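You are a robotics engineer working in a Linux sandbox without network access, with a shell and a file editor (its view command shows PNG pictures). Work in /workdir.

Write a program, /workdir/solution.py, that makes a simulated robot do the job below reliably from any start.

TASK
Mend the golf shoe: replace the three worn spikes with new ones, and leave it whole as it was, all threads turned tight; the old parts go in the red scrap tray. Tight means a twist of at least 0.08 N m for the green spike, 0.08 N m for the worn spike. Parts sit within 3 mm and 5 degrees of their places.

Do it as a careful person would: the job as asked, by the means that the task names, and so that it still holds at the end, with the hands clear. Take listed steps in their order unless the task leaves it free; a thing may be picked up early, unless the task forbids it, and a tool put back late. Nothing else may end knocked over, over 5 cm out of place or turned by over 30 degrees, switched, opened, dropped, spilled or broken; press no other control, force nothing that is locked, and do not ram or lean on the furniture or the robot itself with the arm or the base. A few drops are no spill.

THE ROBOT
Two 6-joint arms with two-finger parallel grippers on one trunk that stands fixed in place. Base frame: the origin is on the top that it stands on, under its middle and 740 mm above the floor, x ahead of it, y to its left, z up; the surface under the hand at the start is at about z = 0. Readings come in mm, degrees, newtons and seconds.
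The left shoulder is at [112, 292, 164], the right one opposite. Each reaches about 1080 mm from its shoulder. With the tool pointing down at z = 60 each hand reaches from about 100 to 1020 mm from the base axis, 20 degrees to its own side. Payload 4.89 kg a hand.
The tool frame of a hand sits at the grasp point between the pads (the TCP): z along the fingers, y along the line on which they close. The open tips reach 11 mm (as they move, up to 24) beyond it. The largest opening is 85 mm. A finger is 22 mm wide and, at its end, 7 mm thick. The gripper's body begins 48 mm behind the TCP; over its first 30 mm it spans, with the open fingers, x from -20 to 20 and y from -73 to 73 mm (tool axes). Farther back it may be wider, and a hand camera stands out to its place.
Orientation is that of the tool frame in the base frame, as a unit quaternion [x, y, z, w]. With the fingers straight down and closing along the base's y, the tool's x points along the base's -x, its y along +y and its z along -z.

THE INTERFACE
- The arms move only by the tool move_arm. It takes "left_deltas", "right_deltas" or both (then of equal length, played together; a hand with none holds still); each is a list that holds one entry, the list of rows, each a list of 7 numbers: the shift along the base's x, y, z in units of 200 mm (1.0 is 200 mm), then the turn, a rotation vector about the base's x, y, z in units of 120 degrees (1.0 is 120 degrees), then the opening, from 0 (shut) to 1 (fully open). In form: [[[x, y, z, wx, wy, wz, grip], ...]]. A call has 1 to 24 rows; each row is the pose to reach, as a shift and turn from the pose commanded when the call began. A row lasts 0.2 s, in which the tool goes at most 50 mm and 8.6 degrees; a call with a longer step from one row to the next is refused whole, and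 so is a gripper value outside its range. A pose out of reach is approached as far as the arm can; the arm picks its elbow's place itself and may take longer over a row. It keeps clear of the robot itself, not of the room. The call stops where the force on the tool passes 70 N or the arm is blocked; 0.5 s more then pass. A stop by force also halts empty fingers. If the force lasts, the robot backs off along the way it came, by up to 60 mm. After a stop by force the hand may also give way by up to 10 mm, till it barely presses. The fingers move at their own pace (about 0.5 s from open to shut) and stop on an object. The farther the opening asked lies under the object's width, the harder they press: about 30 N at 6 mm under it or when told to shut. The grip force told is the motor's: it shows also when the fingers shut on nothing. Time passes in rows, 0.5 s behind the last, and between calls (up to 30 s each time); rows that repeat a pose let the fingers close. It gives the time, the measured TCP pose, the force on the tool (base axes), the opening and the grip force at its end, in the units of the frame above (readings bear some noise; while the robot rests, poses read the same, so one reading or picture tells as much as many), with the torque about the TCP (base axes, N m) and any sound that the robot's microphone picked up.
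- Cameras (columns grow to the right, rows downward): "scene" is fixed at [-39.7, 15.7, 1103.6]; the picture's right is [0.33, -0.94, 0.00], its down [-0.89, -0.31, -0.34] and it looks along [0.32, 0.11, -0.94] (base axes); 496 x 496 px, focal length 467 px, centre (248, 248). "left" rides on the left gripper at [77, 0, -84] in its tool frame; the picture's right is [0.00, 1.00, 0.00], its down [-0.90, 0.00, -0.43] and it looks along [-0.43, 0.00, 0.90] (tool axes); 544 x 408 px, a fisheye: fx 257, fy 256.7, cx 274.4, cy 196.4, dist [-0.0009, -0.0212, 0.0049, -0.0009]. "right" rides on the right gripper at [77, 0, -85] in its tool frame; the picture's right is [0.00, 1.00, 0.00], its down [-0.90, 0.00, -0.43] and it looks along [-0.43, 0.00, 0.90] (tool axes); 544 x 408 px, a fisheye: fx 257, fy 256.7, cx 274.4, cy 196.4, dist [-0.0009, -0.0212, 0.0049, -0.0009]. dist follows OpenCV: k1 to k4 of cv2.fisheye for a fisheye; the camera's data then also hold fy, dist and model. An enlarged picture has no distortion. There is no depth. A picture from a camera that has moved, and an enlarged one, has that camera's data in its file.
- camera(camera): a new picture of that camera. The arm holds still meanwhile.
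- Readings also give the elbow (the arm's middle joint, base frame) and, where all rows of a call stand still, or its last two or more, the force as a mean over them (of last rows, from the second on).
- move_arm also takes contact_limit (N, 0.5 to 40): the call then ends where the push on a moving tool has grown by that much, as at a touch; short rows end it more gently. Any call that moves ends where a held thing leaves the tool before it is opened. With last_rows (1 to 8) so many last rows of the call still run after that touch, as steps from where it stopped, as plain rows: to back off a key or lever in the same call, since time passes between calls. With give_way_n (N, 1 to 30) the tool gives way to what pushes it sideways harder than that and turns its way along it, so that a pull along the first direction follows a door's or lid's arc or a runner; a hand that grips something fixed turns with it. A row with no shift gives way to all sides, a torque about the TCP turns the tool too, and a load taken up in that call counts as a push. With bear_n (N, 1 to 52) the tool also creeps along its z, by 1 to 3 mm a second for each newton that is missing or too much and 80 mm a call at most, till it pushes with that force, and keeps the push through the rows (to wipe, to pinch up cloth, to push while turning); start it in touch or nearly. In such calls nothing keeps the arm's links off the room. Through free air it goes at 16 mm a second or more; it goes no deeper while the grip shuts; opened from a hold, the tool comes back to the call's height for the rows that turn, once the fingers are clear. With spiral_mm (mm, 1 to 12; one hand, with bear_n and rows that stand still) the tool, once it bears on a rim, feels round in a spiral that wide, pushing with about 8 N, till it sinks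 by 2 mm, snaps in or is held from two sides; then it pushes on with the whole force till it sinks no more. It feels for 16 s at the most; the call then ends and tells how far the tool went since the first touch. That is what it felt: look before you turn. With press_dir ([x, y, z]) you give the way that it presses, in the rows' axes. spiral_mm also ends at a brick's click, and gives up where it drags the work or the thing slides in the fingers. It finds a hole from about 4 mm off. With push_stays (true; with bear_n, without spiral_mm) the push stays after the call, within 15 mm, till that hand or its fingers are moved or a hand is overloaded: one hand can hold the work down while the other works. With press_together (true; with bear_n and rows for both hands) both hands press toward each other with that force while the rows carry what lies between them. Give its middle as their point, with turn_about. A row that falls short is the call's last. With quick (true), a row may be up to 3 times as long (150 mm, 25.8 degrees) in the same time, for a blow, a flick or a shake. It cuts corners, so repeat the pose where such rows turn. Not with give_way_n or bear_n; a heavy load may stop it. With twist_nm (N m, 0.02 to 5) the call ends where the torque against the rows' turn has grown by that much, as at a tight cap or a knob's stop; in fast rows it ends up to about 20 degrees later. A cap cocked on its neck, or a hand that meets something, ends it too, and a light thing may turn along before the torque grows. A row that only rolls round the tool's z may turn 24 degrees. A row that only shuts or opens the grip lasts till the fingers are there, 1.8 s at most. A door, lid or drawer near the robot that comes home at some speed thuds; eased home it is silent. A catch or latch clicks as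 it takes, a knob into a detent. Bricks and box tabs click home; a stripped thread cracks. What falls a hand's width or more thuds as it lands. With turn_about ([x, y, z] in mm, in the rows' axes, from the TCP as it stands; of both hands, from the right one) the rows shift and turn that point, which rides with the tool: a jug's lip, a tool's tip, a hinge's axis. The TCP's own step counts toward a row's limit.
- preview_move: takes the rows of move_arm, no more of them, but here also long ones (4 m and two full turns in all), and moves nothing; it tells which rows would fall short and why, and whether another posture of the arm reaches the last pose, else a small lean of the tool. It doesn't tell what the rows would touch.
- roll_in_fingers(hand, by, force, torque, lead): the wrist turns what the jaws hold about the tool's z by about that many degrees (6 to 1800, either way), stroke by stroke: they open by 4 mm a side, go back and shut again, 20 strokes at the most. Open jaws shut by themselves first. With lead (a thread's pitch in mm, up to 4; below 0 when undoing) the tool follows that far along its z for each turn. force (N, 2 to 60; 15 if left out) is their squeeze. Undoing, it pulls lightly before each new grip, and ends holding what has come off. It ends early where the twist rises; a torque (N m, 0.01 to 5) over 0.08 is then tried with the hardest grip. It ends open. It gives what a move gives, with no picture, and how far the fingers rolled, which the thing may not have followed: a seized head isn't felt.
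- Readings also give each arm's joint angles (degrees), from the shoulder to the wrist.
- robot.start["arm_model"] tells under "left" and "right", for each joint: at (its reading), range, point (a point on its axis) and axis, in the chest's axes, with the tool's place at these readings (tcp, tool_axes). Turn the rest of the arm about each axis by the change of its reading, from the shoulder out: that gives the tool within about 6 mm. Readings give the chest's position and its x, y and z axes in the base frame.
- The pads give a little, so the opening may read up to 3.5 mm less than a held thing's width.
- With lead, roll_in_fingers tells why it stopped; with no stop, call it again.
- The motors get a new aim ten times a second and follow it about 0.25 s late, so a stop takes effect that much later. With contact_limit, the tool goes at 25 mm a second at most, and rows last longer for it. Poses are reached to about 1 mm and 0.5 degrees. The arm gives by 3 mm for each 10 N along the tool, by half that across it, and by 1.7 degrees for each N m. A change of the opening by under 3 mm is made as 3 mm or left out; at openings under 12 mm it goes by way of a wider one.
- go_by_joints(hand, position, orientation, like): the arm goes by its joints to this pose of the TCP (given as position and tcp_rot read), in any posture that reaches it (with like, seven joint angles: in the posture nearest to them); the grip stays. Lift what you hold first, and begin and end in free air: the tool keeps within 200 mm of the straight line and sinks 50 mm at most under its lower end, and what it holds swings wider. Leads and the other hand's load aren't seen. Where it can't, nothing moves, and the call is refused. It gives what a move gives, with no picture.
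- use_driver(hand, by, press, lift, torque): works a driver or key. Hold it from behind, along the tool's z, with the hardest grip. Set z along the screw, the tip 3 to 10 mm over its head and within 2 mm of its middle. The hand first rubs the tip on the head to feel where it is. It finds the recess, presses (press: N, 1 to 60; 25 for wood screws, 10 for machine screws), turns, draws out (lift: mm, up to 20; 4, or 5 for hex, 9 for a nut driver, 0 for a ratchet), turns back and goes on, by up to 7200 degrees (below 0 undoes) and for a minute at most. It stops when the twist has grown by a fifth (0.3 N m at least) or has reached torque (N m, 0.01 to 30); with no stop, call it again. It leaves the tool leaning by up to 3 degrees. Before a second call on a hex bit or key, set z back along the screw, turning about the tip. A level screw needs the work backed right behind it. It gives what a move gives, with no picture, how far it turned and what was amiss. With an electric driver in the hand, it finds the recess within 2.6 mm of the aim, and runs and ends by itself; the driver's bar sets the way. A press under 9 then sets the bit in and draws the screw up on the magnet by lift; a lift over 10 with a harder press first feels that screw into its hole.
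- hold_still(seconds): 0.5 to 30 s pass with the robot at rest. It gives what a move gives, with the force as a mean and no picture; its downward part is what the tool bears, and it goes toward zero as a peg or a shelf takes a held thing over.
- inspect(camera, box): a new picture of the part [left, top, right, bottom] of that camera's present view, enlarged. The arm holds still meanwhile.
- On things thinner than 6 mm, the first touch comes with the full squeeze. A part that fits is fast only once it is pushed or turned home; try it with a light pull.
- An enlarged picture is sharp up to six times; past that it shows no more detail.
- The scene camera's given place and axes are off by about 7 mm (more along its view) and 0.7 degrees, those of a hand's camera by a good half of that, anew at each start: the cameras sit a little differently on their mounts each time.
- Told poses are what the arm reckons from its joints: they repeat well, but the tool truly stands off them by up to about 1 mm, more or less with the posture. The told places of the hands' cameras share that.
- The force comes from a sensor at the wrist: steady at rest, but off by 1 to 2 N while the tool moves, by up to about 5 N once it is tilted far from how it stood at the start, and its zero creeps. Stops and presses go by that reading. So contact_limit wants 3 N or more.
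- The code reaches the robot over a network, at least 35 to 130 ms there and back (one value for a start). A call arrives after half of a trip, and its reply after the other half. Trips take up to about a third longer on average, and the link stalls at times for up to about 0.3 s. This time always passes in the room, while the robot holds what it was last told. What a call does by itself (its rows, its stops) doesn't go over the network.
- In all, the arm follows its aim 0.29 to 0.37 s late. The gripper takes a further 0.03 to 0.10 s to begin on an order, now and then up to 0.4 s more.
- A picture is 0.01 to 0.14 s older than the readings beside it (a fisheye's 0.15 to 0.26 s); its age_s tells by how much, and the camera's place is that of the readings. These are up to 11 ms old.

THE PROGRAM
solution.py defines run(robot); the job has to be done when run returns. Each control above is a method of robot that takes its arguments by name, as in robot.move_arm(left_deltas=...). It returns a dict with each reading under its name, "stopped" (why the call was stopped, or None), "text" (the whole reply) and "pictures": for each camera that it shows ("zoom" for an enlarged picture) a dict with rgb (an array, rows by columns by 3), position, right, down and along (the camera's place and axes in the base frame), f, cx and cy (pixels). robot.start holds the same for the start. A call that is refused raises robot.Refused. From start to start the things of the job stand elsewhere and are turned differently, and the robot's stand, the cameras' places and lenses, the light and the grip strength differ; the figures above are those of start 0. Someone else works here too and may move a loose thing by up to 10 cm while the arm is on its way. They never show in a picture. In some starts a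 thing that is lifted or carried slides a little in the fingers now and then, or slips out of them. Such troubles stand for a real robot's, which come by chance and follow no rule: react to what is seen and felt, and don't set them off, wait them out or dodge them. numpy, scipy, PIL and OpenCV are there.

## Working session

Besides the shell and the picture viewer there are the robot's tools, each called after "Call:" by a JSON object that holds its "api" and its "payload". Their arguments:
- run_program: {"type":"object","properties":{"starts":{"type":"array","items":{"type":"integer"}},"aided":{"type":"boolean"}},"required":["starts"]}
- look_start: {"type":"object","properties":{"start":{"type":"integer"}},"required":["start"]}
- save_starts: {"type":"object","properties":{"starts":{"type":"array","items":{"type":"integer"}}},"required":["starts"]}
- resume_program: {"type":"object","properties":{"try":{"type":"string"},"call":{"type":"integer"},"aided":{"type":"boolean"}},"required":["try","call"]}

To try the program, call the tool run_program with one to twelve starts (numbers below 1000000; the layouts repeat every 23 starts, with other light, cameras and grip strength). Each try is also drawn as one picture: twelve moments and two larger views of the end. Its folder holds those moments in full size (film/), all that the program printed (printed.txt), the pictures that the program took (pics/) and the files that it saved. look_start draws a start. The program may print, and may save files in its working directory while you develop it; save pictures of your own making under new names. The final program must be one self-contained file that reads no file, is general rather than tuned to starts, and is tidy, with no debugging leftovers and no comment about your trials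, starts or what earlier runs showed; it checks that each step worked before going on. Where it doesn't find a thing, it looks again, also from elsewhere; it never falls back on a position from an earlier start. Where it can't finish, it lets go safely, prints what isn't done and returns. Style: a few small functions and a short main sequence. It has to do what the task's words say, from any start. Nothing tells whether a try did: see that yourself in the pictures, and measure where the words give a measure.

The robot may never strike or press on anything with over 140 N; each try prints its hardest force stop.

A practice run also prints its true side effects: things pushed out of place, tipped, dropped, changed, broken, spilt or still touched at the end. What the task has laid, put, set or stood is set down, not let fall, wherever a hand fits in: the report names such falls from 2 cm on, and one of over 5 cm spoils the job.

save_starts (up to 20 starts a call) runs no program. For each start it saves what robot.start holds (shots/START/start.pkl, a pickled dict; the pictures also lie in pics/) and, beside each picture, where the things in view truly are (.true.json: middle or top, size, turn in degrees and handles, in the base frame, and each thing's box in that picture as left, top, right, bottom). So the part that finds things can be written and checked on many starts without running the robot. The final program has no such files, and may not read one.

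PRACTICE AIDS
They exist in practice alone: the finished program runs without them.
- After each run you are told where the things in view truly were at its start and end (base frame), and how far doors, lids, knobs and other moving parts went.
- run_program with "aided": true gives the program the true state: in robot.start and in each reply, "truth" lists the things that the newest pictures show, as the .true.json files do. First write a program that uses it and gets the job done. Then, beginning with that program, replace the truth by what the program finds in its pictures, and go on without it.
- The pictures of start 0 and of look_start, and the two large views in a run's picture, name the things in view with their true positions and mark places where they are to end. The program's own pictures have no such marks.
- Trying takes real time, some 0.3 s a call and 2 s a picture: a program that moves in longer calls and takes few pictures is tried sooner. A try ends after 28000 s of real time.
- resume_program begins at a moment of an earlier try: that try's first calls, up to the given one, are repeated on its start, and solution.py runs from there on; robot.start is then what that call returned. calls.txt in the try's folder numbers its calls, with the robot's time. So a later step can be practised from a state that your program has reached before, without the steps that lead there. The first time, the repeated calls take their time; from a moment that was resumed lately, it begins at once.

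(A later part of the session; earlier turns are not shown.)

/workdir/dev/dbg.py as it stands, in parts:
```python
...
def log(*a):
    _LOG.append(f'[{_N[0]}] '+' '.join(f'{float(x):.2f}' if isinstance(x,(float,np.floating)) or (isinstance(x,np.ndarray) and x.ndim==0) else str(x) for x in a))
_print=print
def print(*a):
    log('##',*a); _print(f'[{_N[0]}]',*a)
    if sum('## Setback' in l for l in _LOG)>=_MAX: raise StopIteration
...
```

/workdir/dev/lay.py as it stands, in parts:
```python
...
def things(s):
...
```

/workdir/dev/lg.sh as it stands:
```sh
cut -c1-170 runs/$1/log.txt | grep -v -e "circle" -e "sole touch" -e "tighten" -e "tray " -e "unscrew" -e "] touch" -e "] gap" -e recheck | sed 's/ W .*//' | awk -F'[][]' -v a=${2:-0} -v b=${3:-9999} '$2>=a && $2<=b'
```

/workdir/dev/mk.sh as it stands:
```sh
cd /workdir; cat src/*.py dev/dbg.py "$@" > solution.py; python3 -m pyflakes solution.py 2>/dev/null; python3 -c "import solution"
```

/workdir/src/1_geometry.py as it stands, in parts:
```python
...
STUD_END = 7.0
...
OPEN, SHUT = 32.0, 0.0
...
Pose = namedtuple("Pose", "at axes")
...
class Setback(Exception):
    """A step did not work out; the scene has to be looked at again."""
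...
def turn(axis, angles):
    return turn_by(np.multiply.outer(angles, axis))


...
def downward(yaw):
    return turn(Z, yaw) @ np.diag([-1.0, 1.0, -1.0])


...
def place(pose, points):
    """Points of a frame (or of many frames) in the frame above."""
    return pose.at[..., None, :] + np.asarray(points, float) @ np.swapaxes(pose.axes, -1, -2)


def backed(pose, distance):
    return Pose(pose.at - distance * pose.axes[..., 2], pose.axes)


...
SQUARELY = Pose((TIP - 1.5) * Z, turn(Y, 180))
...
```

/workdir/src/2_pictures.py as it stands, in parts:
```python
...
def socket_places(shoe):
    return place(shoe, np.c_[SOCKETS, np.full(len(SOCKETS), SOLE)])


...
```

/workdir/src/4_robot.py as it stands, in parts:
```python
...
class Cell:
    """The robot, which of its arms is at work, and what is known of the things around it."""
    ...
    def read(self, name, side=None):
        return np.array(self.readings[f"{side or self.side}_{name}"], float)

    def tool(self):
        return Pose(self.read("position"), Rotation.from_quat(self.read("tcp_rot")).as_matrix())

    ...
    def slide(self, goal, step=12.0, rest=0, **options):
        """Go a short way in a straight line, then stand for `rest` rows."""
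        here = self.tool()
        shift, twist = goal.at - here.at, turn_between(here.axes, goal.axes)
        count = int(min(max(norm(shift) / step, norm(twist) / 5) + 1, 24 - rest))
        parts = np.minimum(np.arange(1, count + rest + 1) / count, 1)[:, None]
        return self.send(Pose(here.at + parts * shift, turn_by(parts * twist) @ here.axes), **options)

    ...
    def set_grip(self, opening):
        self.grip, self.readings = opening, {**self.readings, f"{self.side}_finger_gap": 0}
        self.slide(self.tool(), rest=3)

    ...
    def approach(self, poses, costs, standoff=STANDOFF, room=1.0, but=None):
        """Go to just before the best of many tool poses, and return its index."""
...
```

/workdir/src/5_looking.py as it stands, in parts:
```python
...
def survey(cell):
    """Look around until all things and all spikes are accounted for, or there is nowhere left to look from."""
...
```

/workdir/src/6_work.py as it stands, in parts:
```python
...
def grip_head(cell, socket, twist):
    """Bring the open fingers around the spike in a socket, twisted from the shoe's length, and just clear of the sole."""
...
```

Call:
{"api": "run_program", "payload": {"starts": [112,113,114,115,116,117,118,119,120,121,122,123]}}

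```text
start 112: the program ran to its end; ended at 1609 s after 733 calls; force stops 0; side effects: none; picture: runs/036_start112/film.png
truly, at the start (base frame, mm): green spike middle [255.0, -6.0, 141.0], turned -90.0 degrees; green spike middle [312.0, 132.0, 8.0], turned 12.0 degrees; green spike middle [152.0, 269.0, 8.0], turned -164.0 degrees; green spike middle [207.0, 116.0, 141.0], turned -90.0 degrees; green spike middle [259.0, 166.0, 141.0], turned -90.0 degrees; green spike middle [242.0, 442.0, 8.0], turned 89.0 degrees; green spike middle [228.0, 216.0, 141.0], turned -90.0 degrees; worn spike middle [215.0, -6.0, 141.0], turned -90.0 degrees; worn spike middle [258.0, 116.0, 141.0], turned -90.0 degrees; worn spike middle [202.0, 166.0, 141.0], turned -90.0 degrees; red scrap tray top [310.0, -170.0, 4.0], turned -90.0 degrees; leaflet middle [562.0, 488.0, 133.0], turned -82.0 degrees; spike holder middle [300.0, 370.0, 9.0], turned -90.0 degrees; red scrap tray middle [310.0, -170.0, 13.0], turned -90.0 degrees
truly, at the end (base frame, mm): green spike middle [255.0, -6.0, 141.0], turned -90.0 degrees; green spike middle [215.0, -6.0, 141.0], turned 44.0 degrees; green spike middle [202.0, 166.0, 141.0], turned -98.0 degrees; green spike middle [207.0, 116.0, 141.0], turned -90.0 degrees; green spike middle [259.0, 166.0, 141.0], turned -90.0 degrees; green spike middle [258.0, 116.0, 141.0], turned 37.0 degrees; green spike middle [228.0, 216.0, 141.0], turned -90.0 degrees; worn spike middle [308.0, -209.0, 12.0], turned -136.0 degrees; worn spike middle [309.0, -129.0, 12.0], turned -135.0 degrees; worn spike middle [323.0, -170.0, 12.0], turned -45.0 degrees; red scrap tray top [310.0, -170.0, 4.0], turned -90.0 degrees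; red scrap tray middle [310.0, -170.0, 13.0], turned -90.0 degrees
[183] Setback: the spike slipped out of the fingers
[211] Setback: the new spike has moved
[564] Setback: the spike slipped out of the fingers
[733] The shoe is mended.

start 113: the program ran to its end; ended at 1301 s after 605 calls; force stops 0; side effects: none; picture: runs/036_start113/film.png
truly, at the start (base frame, mm): green spike middle [255.0, -6.0, 141.0], turned -90.0 degrees; green spike middle [371.0, 309.0, 8.0], turned 11.0 degrees; green spike middle [290.0, 511.0, 8.0], turned -34.0 degrees; green spike middle [207.0, 116.0, 141.0], turned -90.0 degrees; green spike middle [259.0, 166.0, 141.0], turned -90.0 degrees; green spike middle [328.0, 241.0, 8.0], turned -167.0 degrees; green spike middle [228.0, 216.0, 141.0], turned -90.0 degrees; worn spike middle [215.0, -6.0, 141.0], turned -90.0 degrees; worn spike middle [258.0, 116.0, 141.0], turned -90.0 degrees; worn spike middle [202.0, 166.0, 141.0], turned -90.0 degrees; red scrap tray top [310.0, -170.0, 4.0], turned -90.0 degrees; leaflet middle [567.0, 398.0, 133.0], turned -101.0 degrees; spike holder middle [300.0, 370.0, 9.0], turned -90.0 degrees
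truly, at the end (base frame, mm): green spike middle [255.0, -6.0, 141.0], turned -90.0 degrees; green spike middle [202.0, 166.0, 141.0], turned 141.0 degrees; green spike middle [258.0, 116.0, 141.0], turned -138.0 degrees; green spike middle [207.0, 116.0, 141.0], turned -90.0 degrees; green spike middle [259.0, 166.0, 141.0], turned -90.0 degrees; green spike middle [215.0, -6.0, 141.0], turned -49.0 degrees; green spike middle [228.0, 216.0, 141.0], turned -90.0 degrees; worn spike middle [308.0, -129.0, 12.0], turned -135.0 degrees; worn spike middle [308.0, -208.0, 12.0], turned -135.0 degrees; worn spike middle [323.0, -168.0, 12.0], turned -45.0 degrees; red scrap tray top [310.0, -170.0, 4.0], turned -90.0 degrees; red scrap tray middle [310.0, -170.0, 13.0], turned -90.0 degrees
[238] Setback: the new spike has moved
[278] Setback: the spike slipped out of the fingers
[462] Setback: the spike slipped out of the fingers
[605] The shoe is mended.

start 114: the program ran to its end; ended at 960 s after 439 calls; force stops 0; side effects: none; picture: runs/036_start114/film.png
truly, at the start (base frame, mm): green spike middle [255.0, -6.0, 141.0], turned -90.0 degrees; green spike middle [142.0, 300.0, 8.0], turned -72.0 degrees; green spike middle [351.0, 457.0, 8.0], turned -90.0 degrees; green spike middle [207.0, 116.0, 141.0], turned -90.0 degrees; green spike middle [259.0, 166.0, 141.0], turned -90.0 degrees; green spike middle [380.0, 341.0, 8.0], turned -85.0 degrees; green spike middle [228.0, 216.0, 141.0], turned -90.0 degrees; worn spike middle [215.0, -6.0, 141.0], turned -90.0 degrees; worn spike middle [258.0, 116.0, 141.0], turned -90.0 degrees; worn spike middle [202.0, 166.0, 141.0], turned -90.0 degrees; red scrap tray top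 [310.0, -170.0, 4.0], turned -90.0 degrees; leaflet middle [574.0, 358.0, 133.0], turned -104.0 degrees
truly, at the end (base frame, mm): green spike middle [255.0, -6.0, 141.0], turned -90.0 degrees; green spike middle [202.0, 166.0, 141.0], turned -142.0 degrees; green spike middle [215.0, -6.0, 141.0], turned 156.0 degrees; green spike middle [207.0, 116.0, 141.0], turned -90.0 degrees; green spike middle [259.0, 166.0, 141.0], turned -90.0 degrees; green spike middle [258.0, 116.0, 141.0], turned -15.0 degrees; green spike middle [228.0, 216.0, 141.0], turned -90.0 degrees; worn spike middle [308.0, -130.0, 12.0], turned -134.0 degrees; worn spike middle [308.0, -209.0, 12.0], turned -135.0 degrees; worn spike middle [322.0, -169.0, 12.0], turned -45.0 degrees; red scrap tray top [310.0, -170.0, 4.0], turned -90.0 degrees; red scrap tray middle [310.0, -170.0, 13.0], turned -90.0 degrees
[439] The shoe is mended.

start 115: the program ran to its end; ended at 928 s after 418 calls; force stops 0; side effects: none; picture: runs/036_start115/film.png
truly, at the start (base frame, mm): green spike middle [205.0, -56.0, 141.0], turned -90.0 degrees; green spike middle [97.0, 259.0, 8.0], turned -170.0 degrees; green spike middle [238.0, 439.0, 8.0], turned 131.0 degrees; green spike middle [157.0, 66.0, 141.0], turned -90.0 degrees; green spike middle [209.0, 116.0, 141.0], turned -90.0 degrees; green spike middle [224.0, 218.0, 11.0], turned 176.0 degrees; green spike middle [178.0, 166.0, 141.0], turned -90.0 degrees; worn spike middle [165.0, -56.0, 141.0], turned -90.0 degrees; worn spike middle [208.0, 66.0, 141.0], turned -90.0 degrees; worn spike middle [152.0, 116.0, 141.0], turned -90.0 degrees; red scrap tray top [260.0, -220.0, 4.0], turned -90.0 degrees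; leaflet middle [456.0, 443.0, 133.0], turned -79.0 degrees
truly, at the end (base frame, mm): green spike middle [205.0, -56.0, 141.0], turned -90.0 degrees; green spike middle [165.0, -56.0, 141.0], turned 115.0 degrees; green spike middle [208.0, 66.0, 141.0], turned 149.0 degrees; green spike middle [157.0, 66.0, 141.0], turned -90.0 degrees; green spike middle [209.0, 116.0, 141.0], turned -90.0 degrees; green spike middle [152.0, 116.0, 141.0], turned 109.0 degrees; green spike middle [178.0, 166.0, 141.0], turned -90.0 degrees; worn spike middle [260.0, -259.0, 12.0], turned -134.0 degrees; worn spike middle [260.0, -179.0, 12.0], turned -135.0 degrees; worn spike middle [246.0, -220.0, 12.0], turned -46.0 degrees; red scrap tray top [260.0, -220.0, 4.0], turned -90.0 degrees; red scrap tray middle [260.0, -220.0, 13.0], turned -90.0 degrees
[418] The shoe is mended.

start 116: the program ran to its end; ended at 1086 s after 504 calls; force stops 0; side effects: none; picture: runs/036_start116/film.png
truly, at the start (base frame, mm): green spike middle [255.0, -106.0, 141.0], turned -90.0 degrees; green spike middle [319.0, 216.0, 8.0], turned 167.0 degrees; green spike middle [206.0, 169.0, 8.0], turned -85.0 degrees; green spike middle [207.0, 16.0, 141.0], turned -90.0 degrees; green spike middle [259.0, 66.0, 141.0], turned -90.0 degrees; green spike middle [300.0, 415.0, 8.0], turned 98.0 degrees; green spike middle [228.0, 116.0, 141.0], turned -90.0 degrees; worn spike middle [215.0, -106.0, 141.0], turned -90.0 degrees; worn spike middle [258.0, 16.0, 141.0], turned -90.0 degrees; worn spike middle [202.0, 66.0, 141.0], turned -90.0 degrees; red scrap tray top [310.0, -270.0, 4.0], turned -90.0 degrees; leaflet middle [551.0, 352.0, 133.0], turned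 -74.0 degrees; red scrap tray middle [310.0, -270.0, 13.0], turned -90.0 degrees
truly, at the end (base frame, mm): green spike middle [255.0, -106.0, 141.0], turned -90.0 degrees; green spike middle [202.0, 66.0, 141.0], turned -76.0 degrees; green spike middle [258.0, 16.0, 141.0], turned -85.0 degrees; green spike middle [207.0, 16.0, 141.0], turned -90.0 degrees; green spike middle [259.0, 66.0, 141.0], turned -90.0 degrees; green spike middle [215.0, -106.0, 141.0], turned -47.0 degrees; green spike middle [228.0, 116.0, 141.0], turned -90.0 degrees; worn spike middle [309.0, -228.0, 12.0], turned -135.0 degrees; worn spike middle [310.0, -308.0, 12.0], turned -135.0 degrees; worn spike middle [310.0, -268.0, 12.0], turned -75.0 degrees; red scrap tray top [310.0, -270.0, 4.0], turned -90.0 degrees
[250] Setback: the spike slipped out of the fingers
[504] The shoe is mended.

start 117: the program ran to its end; ended at 946 s after 415 calls; force stops 0; side effects: none; picture: runs/036_start117/film.png
truly, at the start (base frame, mm): green spike middle [255.0, -6.0, 141.0], turned -90.0 degrees; green spike middle [331.0, 487.0, 8.0], turned 103.0 degrees; green spike middle [390.0, 402.0, 8.0], turned -17.0 degrees; green spike middle [207.0, 116.0, 141.0], turned -90.0 degrees; green spike middle [259.0, 166.0, 141.0], turned -90.0 degrees; green spike middle [148.0, 309.0, 8.0], turned -104.0 degrees; green spike middle [228.0, 216.0, 141.0], turned -90.0 degrees; worn spike middle [215.0, -6.0, 141.0], turned -90.0 degrees; worn spike middle [258.0, 116.0, 141.0], turned -90.0 degrees; worn spike middle [202.0, 166.0, 141.0], turned -90.0 degrees; red scrap tray top [310.0, -170.0, 4.0], turned -90.0 degrees; leaflet middle [540.0, 384.0, 133.0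], turned -96.0 degrees; spike holder middle [300.0, 370.0, 9.0], turned -90.0 degrees
truly, at the end (base frame, mm): green spike middle [255.0, -6.0, 141.0], turned -90.0 degrees; green spike middle [215.0, -6.0, 141.0], turned 53.0 degrees; green spike middle [258.0, 116.0, 141.0], turned 136.0 degrees; green spike middle [207.0, 116.0, 141.0], turned -90.0 degrees; green spike middle [259.0, 166.0, 141.0], turned -90.0 degrees; green spike middle [202.0, 166.0, 141.0], turned 176.0 degrees; green spike middle [228.0, 216.0, 141.0], turned -90.0 degrees; worn spike middle [311.0, -128.0, 12.0], turned -135.0 degrees; worn spike middle [310.0, -208.0, 12.0], turned -135.0 degrees; worn spike middle [323.0, -169.0, 12.0], turned -45.0 degrees; red scrap tray top [310.0, -170.0, 4.0], turned -90.0 degrees; red scrap tray middle [310.0, -170.0, 13.0], turned -90.0 degrees
[415] The shoe is mended.

start 118: the program ran to its end; ended at 886 s after 379 calls; force stops 0; side effects: none; picture: runs/036_start118/film.png
truly, at the start (base frame, mm): green spike middle [255.0, -106.0, 141.0], turned -90.0 degrees; green spike middle [199.0, 301.0, 8.0], turned 119.0 degrees; green spike middle [321.0, 167.0, 8.0], turned -171.0 degrees; green spike middle [207.0, 16.0, 141.0], turned -90.0 degrees; green spike middle [259.0, 66.0, 141.0], turned -90.0 degrees; green spike middle [179.0, 223.0, 8.0], turned 108.0 degrees; green spike middle [228.0, 116.0, 141.0], turned -90.0 degrees; worn spike middle [215.0, -106.0, 141.0], turned -90.0 degrees; worn spike middle [258.0, 16.0, 141.0], turned -90.0 degrees; worn spike middle [202.0, 66.0, 141.0], turned -90.0 degrees; red scrap tray top [310.0, -270.0, 4.0], turned -90.0 degrees; leaflet middle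 [502.0, 400.0, 133.0], turned -104.0 degrees; red scrap tray middle [310.0, -270.0, 13.0], turned -90.0 degrees; spike holder middle [300.0, 270.0, 9.0], turned -90.0 degrees
truly, at the end (base frame, mm): green spike middle [255.0, -106.0, 141.0], turned -90.0 degrees; green spike middle [215.0, -106.0, 141.0], turned -7.0 degrees; green spike middle [202.0, 66.0, 141.0], turned -165.0 degrees; green spike middle [207.0, 16.0, 141.0], turned -90.0 degrees; green spike middle [259.0, 66.0, 141.0], turned -90.0 degrees; green spike middle [258.0, 16.0, 141.0], turned 36.0 degrees; green spike middle [228.0, 116.0, 141.0], turned -90.0 degrees; worn spike middle [310.0, -229.0, 12.0], turned -135.0 degrees; worn spike middle [310.0, -307.0, 12.0], turned -135.0 degrees; worn spike middle [310.0, -270.0, 12.0], turned -75.0 degrees; red scrap tray top [310.0, -270.0, 4.0], turned -90.0 degrees
[379] The shoe is mended.

start 119: the program ran to its end; ended at 933 s after 413 calls; force stops 0; side effects: none; picture: runs/036_start119/film.png
truly, at the start (base frame, mm): green spike middle [255.0, -6.0, 141.0], turned -90.0 degrees; green spike middle [381.0, 465.0, 8.0], turned -117.0 degrees; green spike middle [352.0, 179.0, 8.0], turned 54.0 degrees; green spike middle [207.0, 116.0, 141.0], turned -90.0 degrees; green spike middle [259.0, 166.0, 141.0], turned -90.0 degrees; green spike middle [251.0, 302.0, 8.0], turned -50.0 degrees; green spike middle [228.0, 216.0, 141.0], turned -90.0 degrees; worn spike middle [215.0, -6.0, 141.0], turned -90.0 degrees; worn spike middle [258.0, 116.0, 141.0], turned -90.0 degrees; worn spike middle [202.0, 166.0, 141.0], turned -90.0 degrees; red scrap tray top [310.0, -170.0, 4.0], turned -90.0 degrees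; leaflet middle [558.0, 461.0, 133.0], turned -104.0 degrees
truly, at the end (base frame, mm): green spike middle [255.0, -6.0, 141.0], turned -90.0 degrees; green spike middle [215.0, -6.0, 141.0], turned 35.0 degrees; green spike middle [258.0, 116.0, 141.0], turned 176.0 degrees; green spike middle [207.0, 116.0, 141.0], turned -90.0 degrees; green spike middle [259.0, 166.0, 141.0], turned -90.0 degrees; green spike middle [202.0, 166.0, 141.0], turned 16.0 degrees; green spike middle [228.0, 216.0, 141.0], turned -90.0 degrees; worn spike middle [311.0, -129.0, 12.0], turned -135.0 degrees; worn spike middle [296.0, -189.0, 12.0], turned -45.0 degrees; worn spike middle [324.0, -169.0, 12.0], turned -45.0 degrees; red scrap tray top [310.0, -170.0, 4.0], turned -90.0 degrees; red scrap tray middle [310.0, -170.0, 13.0], turned -90.0 degrees
[413] The shoe is mended.

start 120: the program ran to its end; ended at 1015 s after 470 calls; force stops 0; side effects: none; picture: runs/036_start120/film.png
truly, at the start (base frame, mm): green spike middle [155.0, -106.0, 141.0], turned -90.0 degrees; green spike middle [94.0, 179.0, 8.0], turned -159.0 degrees; green spike middle [232.0, 393.0, 8.0], turned -86.0 degrees; green spike middle [107.0, 16.0, 141.0], turned -90.0 degrees; green spike middle [159.0, 66.0, 141.0], turned -90.0 degrees; green spike middle [278.0, 174.0, 8.0], turned 34.0 degrees; green spike middle [128.0, 116.0, 141.0], turned -90.0 degrees; worn spike middle [115.0, -106.0, 141.0], turned -90.0 degrees; worn spike middle [158.0, 16.0, 141.0], turned -90.0 degrees; worn spike middle [102.0, 66.0, 141.0], turned -90.0 degrees; red scrap tray top [244.0, -8.0, 4.0], turned 91.0 degrees; leaflet middle [437.0, 393.0, 133.0], turned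 -84.0 degrees
truly, at the end (base frame, mm): green spike middle [155.0, -106.0, 141.0], turned -90.0 degrees; green spike middle [115.0, -106.0, 141.0], turned 16.0 degrees; green spike middle [102.0, 66.0, 141.0], turned -34.0 degrees; green spike middle [107.0, 16.0, 141.0], turned -90.0 degrees; green spike middle [159.0, 66.0, 141.0], turned -90.0 degrees; green spike middle [158.0, 16.0, 141.0], turned 16.0 degrees; green spike middle [128.0, 116.0, 141.0], turned -90.0 degrees; worn spike middle [246.0, -46.0, 12.0], turned -169.0 degrees; worn spike middle [230.0, 11.0, 12.0], turned -79.0 degrees; worn spike middle [258.0, -8.0, 12.0], turned -45.0 degrees; red scrap tray top [244.0, -8.0, 4.0], turned 91.0 degrees; red scrap tray middle [244.0, -8.0, 13.0], turned 91.0 degrees
[379] Setback: the new spike has moved
[470] The shoe is mended.

start 121: the program ran to its end; ended at 1051 s after 462 calls; force stops 0; side effects: none; picture: runs/036_start121/film.png
truly, at the start (base frame, mm): green spike middle [205.0, -56.0, 141.0], turned -90.0 degrees; green spike middle [307.0, 231.0, 12.0], turned 87.0 degrees; green spike middle [122.0, 301.0, 8.0], turned 0.0 degrees; green spike middle [157.0, 66.0, 141.0], turned -90.0 degrees; green spike middle [209.0, 116.0, 141.0], turned -90.0 degrees; green spike middle [292.0, 370.0, 12.0], turned -12.0 degrees; green spike middle [178.0, 166.0, 141.0], turned -90.0 degrees; worn spike middle [165.0, -56.0, 141.0], turned -90.0 degrees; worn spike middle [208.0, 66.0, 141.0], turned -90.0 degrees; worn spike middle [152.0, 116.0, 141.0], turned -90.0 degrees; red scrap tray top [260.0, -220.0, 4.0], turned -90.0 degrees; leaflet middle [492.0, 426.0, 133.0], turned -89.0 degrees
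truly, at the end (base frame, mm): green spike middle [205.0, -56.0, 141.0], turned -90.0 degrees; green spike middle [208.0, 66.0, 141.0], turned -133.0 degrees; green spike middle [165.0, -56.0, 141.0], turned 116.0 degrees; green spike middle [157.0, 66.0, 141.0], turned -90.0 degrees; green spike middle [209.0, 116.0, 141.0], turned -90.0 degrees; green spike middle [152.0, 116.0, 141.0], turned -26.0 degrees; green spike middle [178.0, 166.0, 141.0], turned -90.0 degrees; worn spike middle [261.0, -260.0, 12.0], turned -135.0 degrees; worn spike middle [261.0, -180.0, 12.0], turned -135.0 degrees; worn spike middle [275.0, -219.0, 12.0], turned -45.0 degrees; red scrap tray top [260.0, -220.0, 4.0], turned -90.0 degrees; red scrap tray middle [260.0, -220.0, 13.0], turned -90.0 degrees
[462] The shoe is mended.

start 122: the program ran to its end; ended at 1304 s after 588 calls; force stops 0; side effects: none; picture: runs/036_start122/film.png
truly, at the start (base frame, mm): green spike middle [255.0, -6.0, 141.0], turned -90.0 degrees; green spike middle [231.0, 363.0, 8.0], turned 157.0 degrees; green spike middle [416.0, 331.0, 8.0], turned -24.0 degrees; green spike middle [207.0, 116.0, 141.0], turned -90.0 degrees; green spike middle [259.0, 166.0, 141.0], turned -90.0 degrees; green spike middle [300.0, 290.0, 11.0], turned 136.0 degrees; green spike middle [228.0, 216.0, 141.0], turned -90.0 degrees; worn spike middle [215.0, -6.0, 141.0], turned -90.0 degrees; worn spike middle [258.0, 116.0, 141.0], turned -90.0 degrees; worn spike middle [202.0, 166.0, 141.0], turned -90.0 degrees; red scrap tray top [310.0, -170.0, 4.0], turned -90.0 degrees; leaflet middle [569.0, 429.0, 133.0], turned -92.0 degrees; red scrap tray middle [310.0, -170.0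, 13.0], turned -90.0 degrees
truly, at the end (base frame, mm): green spike middle [255.0, -6.0, 141.0], turned -90.0 degrees; green spike middle [202.0, 166.0, 141.0], turned 112.0 degrees; green spike middle [215.0, -6.0, 141.0], turned 35.0 degrees; green spike middle [207.0, 116.0, 141.0], turned -90.0 degrees; green spike middle [259.0, 166.0, 141.0], turned -90.0 degrees; green spike middle [258.0, 116.0, 141.0], turned 131.0 degrees; green spike middle [228.0, 216.0, 141.0], turned -90.0 degrees; worn spike middle [309.0, -209.0, 12.0], turned -135.0 degrees; worn spike middle [310.0, -129.0, 12.0], turned -135.0 degrees; worn spike middle [323.0, -169.0, 12.0], turned -45.0 degrees; red scrap tray top [310.0, -170.0, 4.0], turned -90.0 degrees; red scrap tray middle [310.0, -170.0, 13.0], turned -90.0 degrees
[180] Setback: the spike slipped out of the fingers
[588] The shoe is mended.

start 123: the program ran to its end; ended at 1010 s after 470 calls; force stops 0; side effects: none; picture: runs/036_start123/film.png
truly, at the start (base frame, mm): green spike middle [255.0, -6.0, 141.0], turned -90.0 degrees; green spike middle [384.0, 449.0, 8.0], turned -31.0 degrees; green spike middle [362.0, 262.0, 8.0], turned -78.0 degrees; green spike middle [207.0, 116.0, 141.0], turned -90.0 degrees; green spike middle [259.0, 166.0, 141.0], turned -90.0 degrees; green spike middle [125.0, 185.0, 8.0], turned -96.0 degrees; green spike middle [228.0, 216.0, 141.0], turned -90.0 degrees; worn spike middle [215.0, -6.0, 141.0], turned -90.0 degrees; worn spike middle [258.0, 116.0, 141.0], turned -90.0 degrees; worn spike middle [202.0, 166.0, 141.0], turned -90.0 degrees; red scrap tray top [310.0, -170.0, 4.0], turned -90.0 degrees; leaflet middle [564.0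, 349.0, 133.0], turned -78.0 degrees
truly, at the end (base frame, mm): green spike middle [255.0, -6.0, 141.0], turned -90.0 degrees; green spike middle [202.0, 166.0, 141.0], turned 77.0 degrees; green spike middle [258.0, 116.0, 141.0], turned -89.0 degrees; green spike middle [207.0, 116.0, 141.0], turned -90.0 degrees; green spike middle [259.0, 166.0, 141.0], turned -90.0 degrees; green spike middle [215.0, -6.0, 141.0], turned -114.0 degrees; green spike middle [228.0, 216.0, 141.0], turned -90.0 degrees; worn spike middle [308.0, -130.0, 12.0], turned -135.0 degrees; worn spike middle [309.0, -210.0, 12.0], turned -135.0 degrees; worn spike middle [323.0, -171.0, 12.0], turned -45.0 degrees; red scrap tray top [310.0, -170.0, 4.0], turned -90.0 degrees; red scrap tray middle [310.0, -170.0, 13.0], turned -90.0 degrees
[470] The shoe is mended.
```

```bash
cd /workdir && cat > dev/stats.py <<'E'
import re,glob,sys,numpy as np,collections
L=[(f.split('/')[1],l.strip()) for r in sys.argv[1:] for f in sorted(glob.glob(f'runs/{r}_*/log.txt')) for l in open(f)]
def show(name,pat):
    v=[(float(m.group(1)),r,l.split()[0]) for r,l in L for m in [re.search(pat,l)] if m]; v.sort(); a=np.array([x[0] for x in v])
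    print(name,len(a),np.percentile(a,[0,5,50,95,100]).round(2),v[0][1:],v[-1][1:])
show('calib',r'calibration .*\] (\S+)$'); show('meas',r'measured.* miss (\S+)'); show('held',r'held.* miss (\S+)'); show('head',r'circle head (\S+)'); show('sock',r'circle socket (\S+)')
show('sole',r'sole touch (\S+)'); show('gap',r'\] gap (\S+)'); show('sunk',r'sunk (\S+)'); show('pull',r'pull \S+ (\S+)'); show('tray',r'\] tray (\S+)'); show('cpu',r'cpu (\S+)'); show('drop',r'drop (\S+)')
print(collections.Counter(re.sub(r'[-\d.]+','#',l.split('] ',1)[1].split('[')[0])[:110] for r,l in L if re.search('STOP|SOUND|tighten|unscrew|pull False',l)).most_common())
E
python3 dev/stats.py 033 036; grep -h tighten runs/036_start11[2-4]/log.txt | cut -c1-200 | head -8; sh dev/lg.sh 036_start122 150 | grep -v -e insert -e "] held" -e sunk -e carry
```

```text
calib 25 [0.08 0.09 0.11 0.15 0.16] ('033_start109', '[30]') ('033_start106', '[27]')
meas 162 [0.05 0.08 0.15 0.37 0.67] ('033_start100', '[425]') ('033_start109', '[248]')
held 72 [0.04 0.06 0.08 0.15 0.24] ('036_start121', '[224]') ('033_start104', '[296]')
head 285 [0.65 0.71 0.81 0.91 0.93] ('036_start115', '[383]') ('036_start123', '[127]')
sock 72 [0.91 0.93 0.96 0.97 0.98] ('033_start104', '[294]') ('036_start113', '[356]')
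sole 213 [-0.5 -0.4  0.2  0.7  0.9] ('033_start106', '[269]') ('036_start121', '[47]')
gap 128 [23.2 23.4 23.7 24.1 25.5] ('036_start112', '[519]') ('036_start112', '[476]')
sunk 72 [-4.6  -4.3  -2.85 -2.5  -1.9 ] ('033_start104', '[371]') ('036_start114', '[202]')
pull 72 [-0.1 -0.1  0.   0.1  0.1] ('033_start100', '[301]') ('036_start121', '[421]')
tray 71 [0.94 0.98 1.   1.   1.  ] ('033_start102', '[133]') ('036_start123', '[64]')
cpu 24 [ 52.18  53.43  67.38 137.88 674.17] ('033_start105', '[369]') ('033_start109', '[1030]')
drop 116 [0.   0.   0.   4.97 9.49] ('033_start100', '[104]') ('036_start113', '[316]')
[('tighten the twist at the wrist rose to the torque asked for # ', 141), ('unscrew it has come off its thread and is still held # # # ', 72), ('STOP stopped in row # (right hand): the held thing left the tool; ', 9), ('STOP stopped in row # (right hand): the held thing left the tool ', 3)]
[356] tighten the twist at the wrist rose to the torque asked for 17.00 [-1.2  0.2 25. ] [56.2 62.1] [ 0.3 -0.5 -0.2]
[368] tighten the twist at the wrist rose to the torque asked for 0.00 [-0.8 -0.  25.1] [56.1 35.6] [-0.1  0.  -0.5]
[427] tighten the twist at the wrist rose to the torque asked for 17.00 [ 0.3 -0.3 25.1] [51.8 53.4] [ 0.3 -0.6 -0.6]
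[439] tighten the twist at the wrist rose to the torque asked for 0.00 [ 0.2 -0.3 25.9] [51.7 30. ] [ 0.6 -0.4 -0.3]
[706] tighten the twist at the wrist rose to the torque asked for 18.00 [-1.1 -0.1 24.9] [63.6 64.9] [-0.2 -0.3  0.8]
[716] tighten the twist at the wrist rose to the torque asked for 0.00 [-1.4 -0.5 25.3] [63.5 42.1] [-0.3 -0.7  0.3]
[199] tighten the twist at the wrist rose to the torque asked for 26.00 [ 0.4 -1.  25.6] [63.5  1.5] [0.4 0.2 0.3]
[211] tighten the twist at the wrist rose to the torque asked for 1.00 [-0.6 -1.2 25.5] [63.6 41.2] [ 0.9 -0.3  0.6]
[160] survey 4 ggeegge [] G [232. 362.   9.] [302. 288.   9.] [416. 330.   9.] W
[168] measured [230.8 362.9   7.3] tilt 0.26 miss 0.13
[171] grasp [ 4.   0.  21.8] pitch 0.00 skew 0.00 tilt 0.26
[180] STOP stopped in row 4 (right hand): the held thing left the tool; [232.2, 346.5, 146.6]
[180] ## Setback: the spike slipped out of the fingers
[197] survey 4 ggeegge [] G [302. 288.   9.] [416. 330.   9.] [240. 416.   9.] W
[204] measured [300.4 289.5   9.9] tilt 53.11 miss 0.13
[208] grasp [ 7.  -0.  19.3] pitch 60.00 skew 0.00 tilt 10.11
[219] put down [420. 120.   0.] lean -45.00 tilt 15.00 drop 0.00
[239] survey 4 ggeegge [] G [422. 118.   9.] [416. 330.   9.] [238. 416.   9.] W
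[247] measured [421.8 118.3   7.6] tilt 27.31 miss 0.09
[249] grasp [-4.   0.  21.8] pitch 0.00 skew 0.00 tilt 27.31
[309] survey 4 ggeggge [] G [416. 330.   9.] [238. 416.   9.] W
[317] measured [416.2 331.3   6.3] tilt 179.72 miss 0.13
[320] grasp [ 7.   0.  19.3] pitch 140.00 skew 0.00 tilt 39.73
[338] put down [420. 120.   0.] lean 60.00 tilt 80.00 drop 6.97
[357] survey 4 ggeggge [] G [412. 118.   9.] [240. 416.   9.] W
[365] measured [412.8 118.4  11. ] tilt 88.61 miss 0.31
[368] measured [412.5 118.7  11.8] tilt 92.61 miss 0.30
[370] grasp [-0.  -0.  19.3] pitch 80.00 skew 0.00 tilt 12.76
[382] put down [460.  60.   0.] lean 60.00 tilt 20.00 drop 5.32
[401] survey 4 ggeggge [] G [456.  64.   9.] [238. 416.   9.] W
[408] measured [458.7  62.3   6.9] tilt 28.17 miss 0.10
[410] grasp [ 7.   0.  21.8] pitch 0.00 skew 0.00 tilt 28.17
[473] survey 4 ggegggg [] G [238. 416.   9.] W
[481] measured [237.5 418.5   6.4] tilt 178.39 miss 0.13
[483] grasp [-7.   0.  19.3] pitch 140.00 skew 0.00 tilt 38.44
[497] put down [400. 200.   0.] lean -40.00 tilt 100.00 drop 3.62
[516] survey 4 ggegggg [] G [416. 180.   9.] W
[524] measured [416.3 179.6   7. ] tilt 26.20 miss 0.11
[526] grasp [-4.   0.  21.8] pitch 0.00 skew 0.00 tilt 26.20
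[586] survey 4 ggggggg [] G W
[588] ## The shoe is mended.
[588] cpu 96.12
```

```bash
cd /workdir && cat > dev/x5.py <<'E'
def _run(robot):
    c=Cell(robot); survey(c); S=socket_places(c.things['shoe'])
    for i in (2,3,6,5):
        grip_head(c,S[i],-10); c.set_grip(SHUT); t=c.tool(); out=[]
        for a in (0,.5,1,1.5,2,2.5,3,4,5,6,8,10,14,20):
            c.slide(Pose(t.at,turn(Z,a)@t.axes),rest=3); out.append(f"{a}:{c.read('ft_torque')[2]:.2f}")
        _print(i,' '.join(out)); c.set_grip(OPEN); c.slide(backed(c.tool(),35))
E
sh dev/mk.sh dev/x5.py
```

```text
(no output)
```

Call:
{"api": "resume_program", "payload": {"try": "036_start118", "call": 379}}

```text
start 118: the program ran to its end; ended at 1134 s after 151 calls; force stops 0; side effects: none; picture: runs/037_start118/film.png
truly, at the start (base frame, mm): green spike middle [255.0, -106.0, 141.0], turned -90.0 degrees; green spike middle [199.0, 301.0, 8.0], turned 119.0 degrees; green spike middle [321.0, 167.0, 8.0], turned -171.0 degrees; green spike middle [207.0, 16.0, 141.0], turned -90.0 degrees; green spike middle [259.0, 66.0, 141.0], turned -90.0 degrees; green spike middle [179.0, 223.0, 8.0], turned 108.0 degrees; green spike middle [228.0, 116.0, 141.0], turned -90.0 degrees; worn spike middle [215.0, -106.0, 141.0], turned -90.0 degrees; worn spike middle [258.0, 16.0, 141.0], turned -90.0 degrees; worn spike middle [202.0, 66.0, 141.0], turned -90.0 degrees; red scrap tray top [310.0, -270.0, 4.0], turned -90.0 degrees; leaflet middle [502.0, 400.0, 133.0], turned -104.0 degrees; red scrap tray middle [310.0, -270.0, 13.0], turned -90.0 degrees; spike holder middle [300.0, 270.0, 9.0], turned -90.0 degrees
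truly, at the end (base frame, mm): green spike middle [255.0, -106.0, 141.0], turned -68.0 degrees; green spike middle [215.0, -106.0, 141.0], turned 11.0 degrees; green spike middle [202.0, 66.0, 141.0], turned -145.0 degrees; green spike middle [207.0, 16.0, 141.0], turned -90.0 degrees; green spike middle [259.0, 66.0, 141.0], turned -90.0 degrees; green spike middle [258.0, 16.0, 141.0], turned 55.0 degrees; green spike middle [228.0, 116.0, 141.0], turned -90.0 degrees; worn spike middle [310.0, -229.0, 12.0], turned -135.0 degrees; worn spike middle [310.0, -307.0, 12.0], turned -135.0 degrees; worn spike middle [310.0, -270.0, 12.0], turned -75.0 degrees; red scrap tray top [310.0, -270.0, 4.0], turned -90.0 degrees; red scrap tray middle [310.0, -270.0, 13.0], turned -90.0 degrees; spike holder middle [300.0, 270.0, 9.0], turned -90.0 degrees
2 0:0.01 0.5:-0.14 1:-0.13 1.5:-0.13 2:-0.14 2.5:-0.13 3:-0.15 4:-0.14 5:-0.14 6:-0.12 8:-0.12 10:-0.10 14:-0.09 20:-0.06
3 0:0.00 0.5:-0.14 1:-0.13 1.5:-0.15 2:-0.13 2.5:0.10 3:0.07 4:-0.09 5:-0.13 6:0.00 8:-0.12 10:-0.12 14:-0.11 20:-0.08
6 0:-0.01 0.5:-0.15 1:-0.14 1.5:-0.14 2:-0.15 2.5:-0.14 3:-0.05 4:-0.14 5:-0.09 6:-0.02 8:-0.08 10:-0.01 14:-0.11 20:0.02
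5 0:-0.12 0.5:-0.12 1:-0.05 1.5:-0.09 2:-0.14 2.5:-0.16 3:-0.14 4:-0.16 5:-0.14 6:-0.15 8:-0.12 10:-0.13 14:-0.11 20:-0.07
```

```bash
cd /workdir && cat > dev/x4.py <<'E'
_MAX=12
_pit,_st=put_in_tray,start_thread; _done={'w':0,'g':0}; _rng=[None]
def _drop(c,k):
    if _rng[0] is None: _rng[0]=np.random.default_rng(int(c.robot.start['pictures']['scene']['rgb'].sum()))
    r=_rng[0]; _done[k]+=1; S=c.things['shoe']; t=c.tool()
    p=place(S,[(r.uniform(-25,30),r.uniform(-230,0),0)])[0]; p[2]=t.at[2]-12
    if _done[k]==2: p[:2]=t.at[:2]+r.uniform(-3,3,2)
    c.slide(Pose(p,t.axes),rest=2); c.set_grip(OPEN); log('DROPPED',k,p); raise Setback('dropped '+k)
def put_in_tray(c,held):
    if _done['w']<2 and held is SQUARELY: _drop(c,'w')
    _pit(c,held)
def start_thread(c,socket,held):
    if _done['g']<2:
        a=downward(np.array([150.,120,90])); c.approach(Pose(socket + STUD_END * Z - a @ held.at, a), np.zeros(3), but=socket); _drop(c,'g')
    _st(c,socket,held)
E
sh dev/mk.sh dev/x4.py
```

```text
(no output)
```

Call:
{"api": "run_program", "payload": {"starts": [118,105,108,119]}}

```text
start 118: the program ran to its end; ended at 1624 s after 663 calls; force stops 1, the hardest at 82 N; side effects: none; picture: runs/038_start118/film.png
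truly, at the start (base frame, mm): green spike middle [255.0, -106.0, 141.0], turned -90.0 degrees; green spike middle [199.0, 301.0, 8.0], turned 119.0 degrees; green spike middle [321.0, 167.0, 8.0], turned -171.0 degrees; green spike middle [207.0, 16.0, 141.0], turned -90.0 degrees; green spike middle [259.0, 66.0, 141.0], turned -90.0 degrees; green spike middle [179.0, 223.0, 8.0], turned 108.0 degrees; green spike middle [228.0, 116.0, 141.0], turned -90.0 degrees; worn spike middle [215.0, -106.0, 141.0], turned -90.0 degrees; worn spike middle [258.0, 16.0, 141.0], turned -90.0 degrees; worn spike middle [202.0, 66.0, 141.0], turned -90.0 degrees; red scrap tray top [310.0, -270.0, 4.0], turned -90.0 degrees; leaflet middle [502.0, 400.0, 133.0], turned -104.0 degrees; red scrap tray middle [310.0, -270.0, 13.0], turned -90.0 degrees; spike holder middle [300.0, 270.0, 9.0], turned -90.0 degrees
truly, at the end (base frame, mm): green spike middle [255.0, -106.0, 141.0], turned -90.0 degrees; green spike middle [199.0, 301.0, 8.0], turned 119.0 degrees; green spike middle [215.0, -106.0, 141.0], turned 89.0 degrees; green spike middle [207.0, 16.0, 141.0], turned -90.0 degrees; green spike middle [259.0, 66.0, 141.0], turned -90.0 degrees; green spike middle [202.0, 66.0, 141.0], turned -149.0 degrees; green spike middle [228.0, 116.0, 141.0], turned -90.0 degrees; worn spike middle [311.0, -267.0, 12.0], turned -75.0 degrees; worn spike middle [258.0, 16.0, 144.0], turned -21.0 degrees; worn spike middle [311.0, -305.0, 12.0], turned -125.0 degrees; red scrap tray top [310.0, -270.0, 4.0], turned -90.0 degrees
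[59] Setback: dropped w
[123] Setback: dropped w
[308] Setback: dropped g
[345] Setback: dropped g
[490] Setback: the worn spike did not come out
[508] Setback: the worn spike is not where it was seen
[532] Setback: the worn spike did not come out
[550] Setback: the worn spike is not where it was seen
[571] Setback: the worn spike did not come out
[590] Setback: the worn spike is not where it was seen
[608] Setback: the worn spike is not where it was seen
[663] Not done: 1 worn spikes are in the shoe; 1 worn spikes are not in the tray; 1 sockets lack a tight new spike

start 105: the program ran to its end; ended at 2899 s after 1065 calls; force stops 1, the hardest at 70 N; side effects: none; picture: runs/038_start105/film.png
truly, at the start (base frame, mm): green spike middle [255.0, -106.0, 141.0], turned -90.0 degrees; green spike middle [216.0, 364.0, 8.0], turned 150.0 degrees; green spike middle [376.0, 200.0, 8.0], turned 9.0 degrees; green spike middle [207.0, 16.0, 141.0], turned -90.0 degrees; green spike middle [259.0, 66.0, 141.0], turned -90.0 degrees; green spike middle [335.0, -73.0, 8.0], turned 138.0 degrees; green spike middle [228.0, 116.0, 141.0], turned -90.0 degrees; worn spike middle [215.0, -106.0, 141.0], turned -90.0 degrees; worn spike middle [258.0, 16.0, 141.0], turned -90.0 degrees; worn spike middle [202.0, 66.0, 141.0], turned -90.0 degrees; red scrap tray top [310.0, -270.0, 4.0], turned -90.0 degrees; leaflet middle [568.0, 405.0, 133.0], turned -85.0 degrees; red scrap tray middle [310.0, -270.0, 13.0], turned -90.0 degrees; spike holder middle [300.0, 270.0, 9.0], turned -90.0 degrees
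truly, at the end (base frame, mm): green spike middle [255.0, -106.0, 141.0], turned -90.0 degrees; green spike middle [202.0, 66.0, 141.0], turned -1.0 degrees; green spike middle [215.0, -106.0, 141.0], turned 152.0 degrees; green spike middle [207.0, 16.0, 141.0], turned -90.0 degrees; green spike middle [259.0, 66.0, 141.0], turned -90.0 degrees; green spike middle [258.0, 16.0, 142.0], turned 59.0 degrees; green spike middle [228.0, 116.0, 141.0], turned -90.0 degrees; worn spike middle [308.0, -267.0, 12.0], turned -75.0 degrees; worn spike middle [271.0, 16.0, 127.0], turned -69.0 degrees; worn spike middle [258.0, -109.0, 156.0], turned 5.0 degrees; red scrap tray top [310.0, -270.0, 4.0], turned -90.0 degrees
[60] Setback: dropped w
[120] Setback: dropped w
[252] Setback: dropped g
[305] Setback: the fingers met something on the way to the spike
[354] Setback: the worn spike is not where it was seen
[408] Setback: the fingers met something on the way to the spike
[476] Setback: dropped g
[568] Setback: the new spike did not come tight
[1065] Not done: 2 worn spikes are not in the tray

start 108: the program ran to its end; ended at 2509 s after 919 calls; force stops 0; side effects: none; picture: runs/038_start108/film.png
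truly, at the start (base frame, mm): green spike middle [255.0, -156.0, 141.0], turned -90.0 degrees; green spike middle [198.0, 254.0, 8.0], turned -61.0 degrees; green spike middle [386.0, 271.0, 8.0], turned -54.0 degrees; green spike middle [207.0, -34.0, 141.0], turned -90.0 degrees; green spike middle [259.0, 16.0, 141.0], turned -90.0 degrees; green spike middle [345.0, -81.0, 8.0], turned -139.0 degrees; green spike middle [228.0, 66.0, 141.0], turned -90.0 degrees; worn spike middle [215.0, -156.0, 141.0], turned -90.0 degrees; worn spike middle [258.0, -34.0, 141.0], turned -90.0 degrees; worn spike middle [202.0, 16.0, 141.0], turned -90.0 degrees; red scrap tray top [310.0, -320.0, 4.0], turned -90.0 degrees; leaflet middle [623.0, 298.0, 133.0], turned -89.0 degrees; red scrap tray middle [310.0, -320.0, 13.0], turned -90.0 degrees
truly, at the end (base frame, mm): green spike middle [255.0, -156.0, 141.0], turned -90.0 degrees; green spike middle [236.0, -46.0, 146.0], turned 43.0 degrees; green spike middle [202.0, 16.0, 141.0], turned -150.0 degrees; green spike middle [207.0, -34.0, 141.0], turned -90.0 degrees; green spike middle [259.0, 16.0, 141.0], turned -90.0 degrees; green spike middle [215.0, -156.0, 141.0], turned -39.0 degrees; green spike middle [228.0, 66.0, 141.0], turned -90.0 degrees; worn spike middle [324.0, -318.0, 12.0], turned -75.0 degrees; worn spike middle [258.0, -34.0, 144.0], turned -37.0 degrees; worn spike middle [219.0, -67.0, 146.0], turned -20.0 degrees; red scrap tray top [310.0, -320.0, 4.0], turned -90.0 degrees; leaflet middle [623.0, 298.0, 133.0], turned -89.0 degrees; spike holder middle [300.0, 220.0, 9.0], turned -90.0 degrees; red scrap tray middle [310.0, -320.0, 13.0], turned -90.0 degrees
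[56] Setback: dropped w
[116] Setback: dropped w
[233] Setback: the fingers met something on the way to the spike
[284] Setback: the new spike has moved
[349] Setback: dropped g
[406] Setback: the fingers met something on the way to the spike
[456] Setback: the worn spike is not where it was seen
[523] Setback: dropped g
[614] Setback: the new spike did not come tight
[669] Setback: the fingers met something on the way to the spike
[817] Setback: the worn spike is not where it was seen
[919] Setback: there is no free way to the place

start 119: the program ran to its end; ended at 3341 s after 1195 calls; force stops 0; side effects: none; picture: runs/038_start119/film.png
truly, at the start (base frame, mm): green spike middle [255.0, -6.0, 141.0], turned -90.0 degrees; green spike middle [381.0, 465.0, 8.0], turned -117.0 degrees; green spike middle [352.0, 179.0, 8.0], turned 54.0 degrees; green spike middle [207.0, 116.0, 141.0], turned -90.0 degrees; green spike middle [259.0, 166.0, 141.0], turned -90.0 degrees; green spike middle [251.0, 302.0, 8.0], turned -50.0 degrees; green spike middle [228.0, 216.0, 141.0], turned -90.0 degrees; worn spike middle [215.0, -6.0, 141.0], turned -90.0 degrees; worn spike middle [258.0, 116.0, 141.0], turned -90.0 degrees; worn spike middle [202.0, 166.0, 141.0], turned -90.0 degrees; red scrap tray top [310.0, -170.0, 4.0], turned -90.0 degrees; leaflet middle [558.0, 461.0, 133.0], turned -104.0 degrees
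truly, at the end (base frame, mm): green spike middle [255.0, -6.0, 141.0], turned -90.0 degrees; green spike middle [381.0, 465.0, 8.0], turned -117.0 degrees; green spike middle [215.0, -6.0, 141.0], turned -106.0 degrees; green spike middle [207.0, 116.0, 141.0], turned -90.0 degrees; green spike middle [259.0, 166.0, 141.0], turned -90.0 degrees; green spike middle [202.0, 166.0, 141.0], turned -138.0 degrees; green spike middle [228.0, 216.0, 141.0], turned -90.0 degrees; worn spike middle [328.0, -174.0, 12.0], turned -45.0 degrees; worn spike middle [258.0, 116.0, 144.0], turned -21.0 degrees; worn spike middle [219.0, 89.0, 146.0], turned -11.0 degrees; red scrap tray top [313.0, -174.0, 4.0], turned -91.0 degrees; spike holder middle [293.0, 388.0, 9.0], turned -84.0 degrees
[58] Setback: dropped w
[124] Setback: dropped w
[251] Setback: the fingers met something on the way to the spike
[323] Setback: dropped g
[503] Setback: the worn spike is not where it was seen
[562] Setback: the worn spike is not where it was seen
[633] Setback: dropped g
[723] Setback: the new spike did not come tight
[1024] Setback: the worn spike did not come out
[1080] Setback: the fingers met something on the way to the spike
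[1134] Setback: the worn spike is not where it was seen
[1195] Setback: the worn spike is not where it was seen
```

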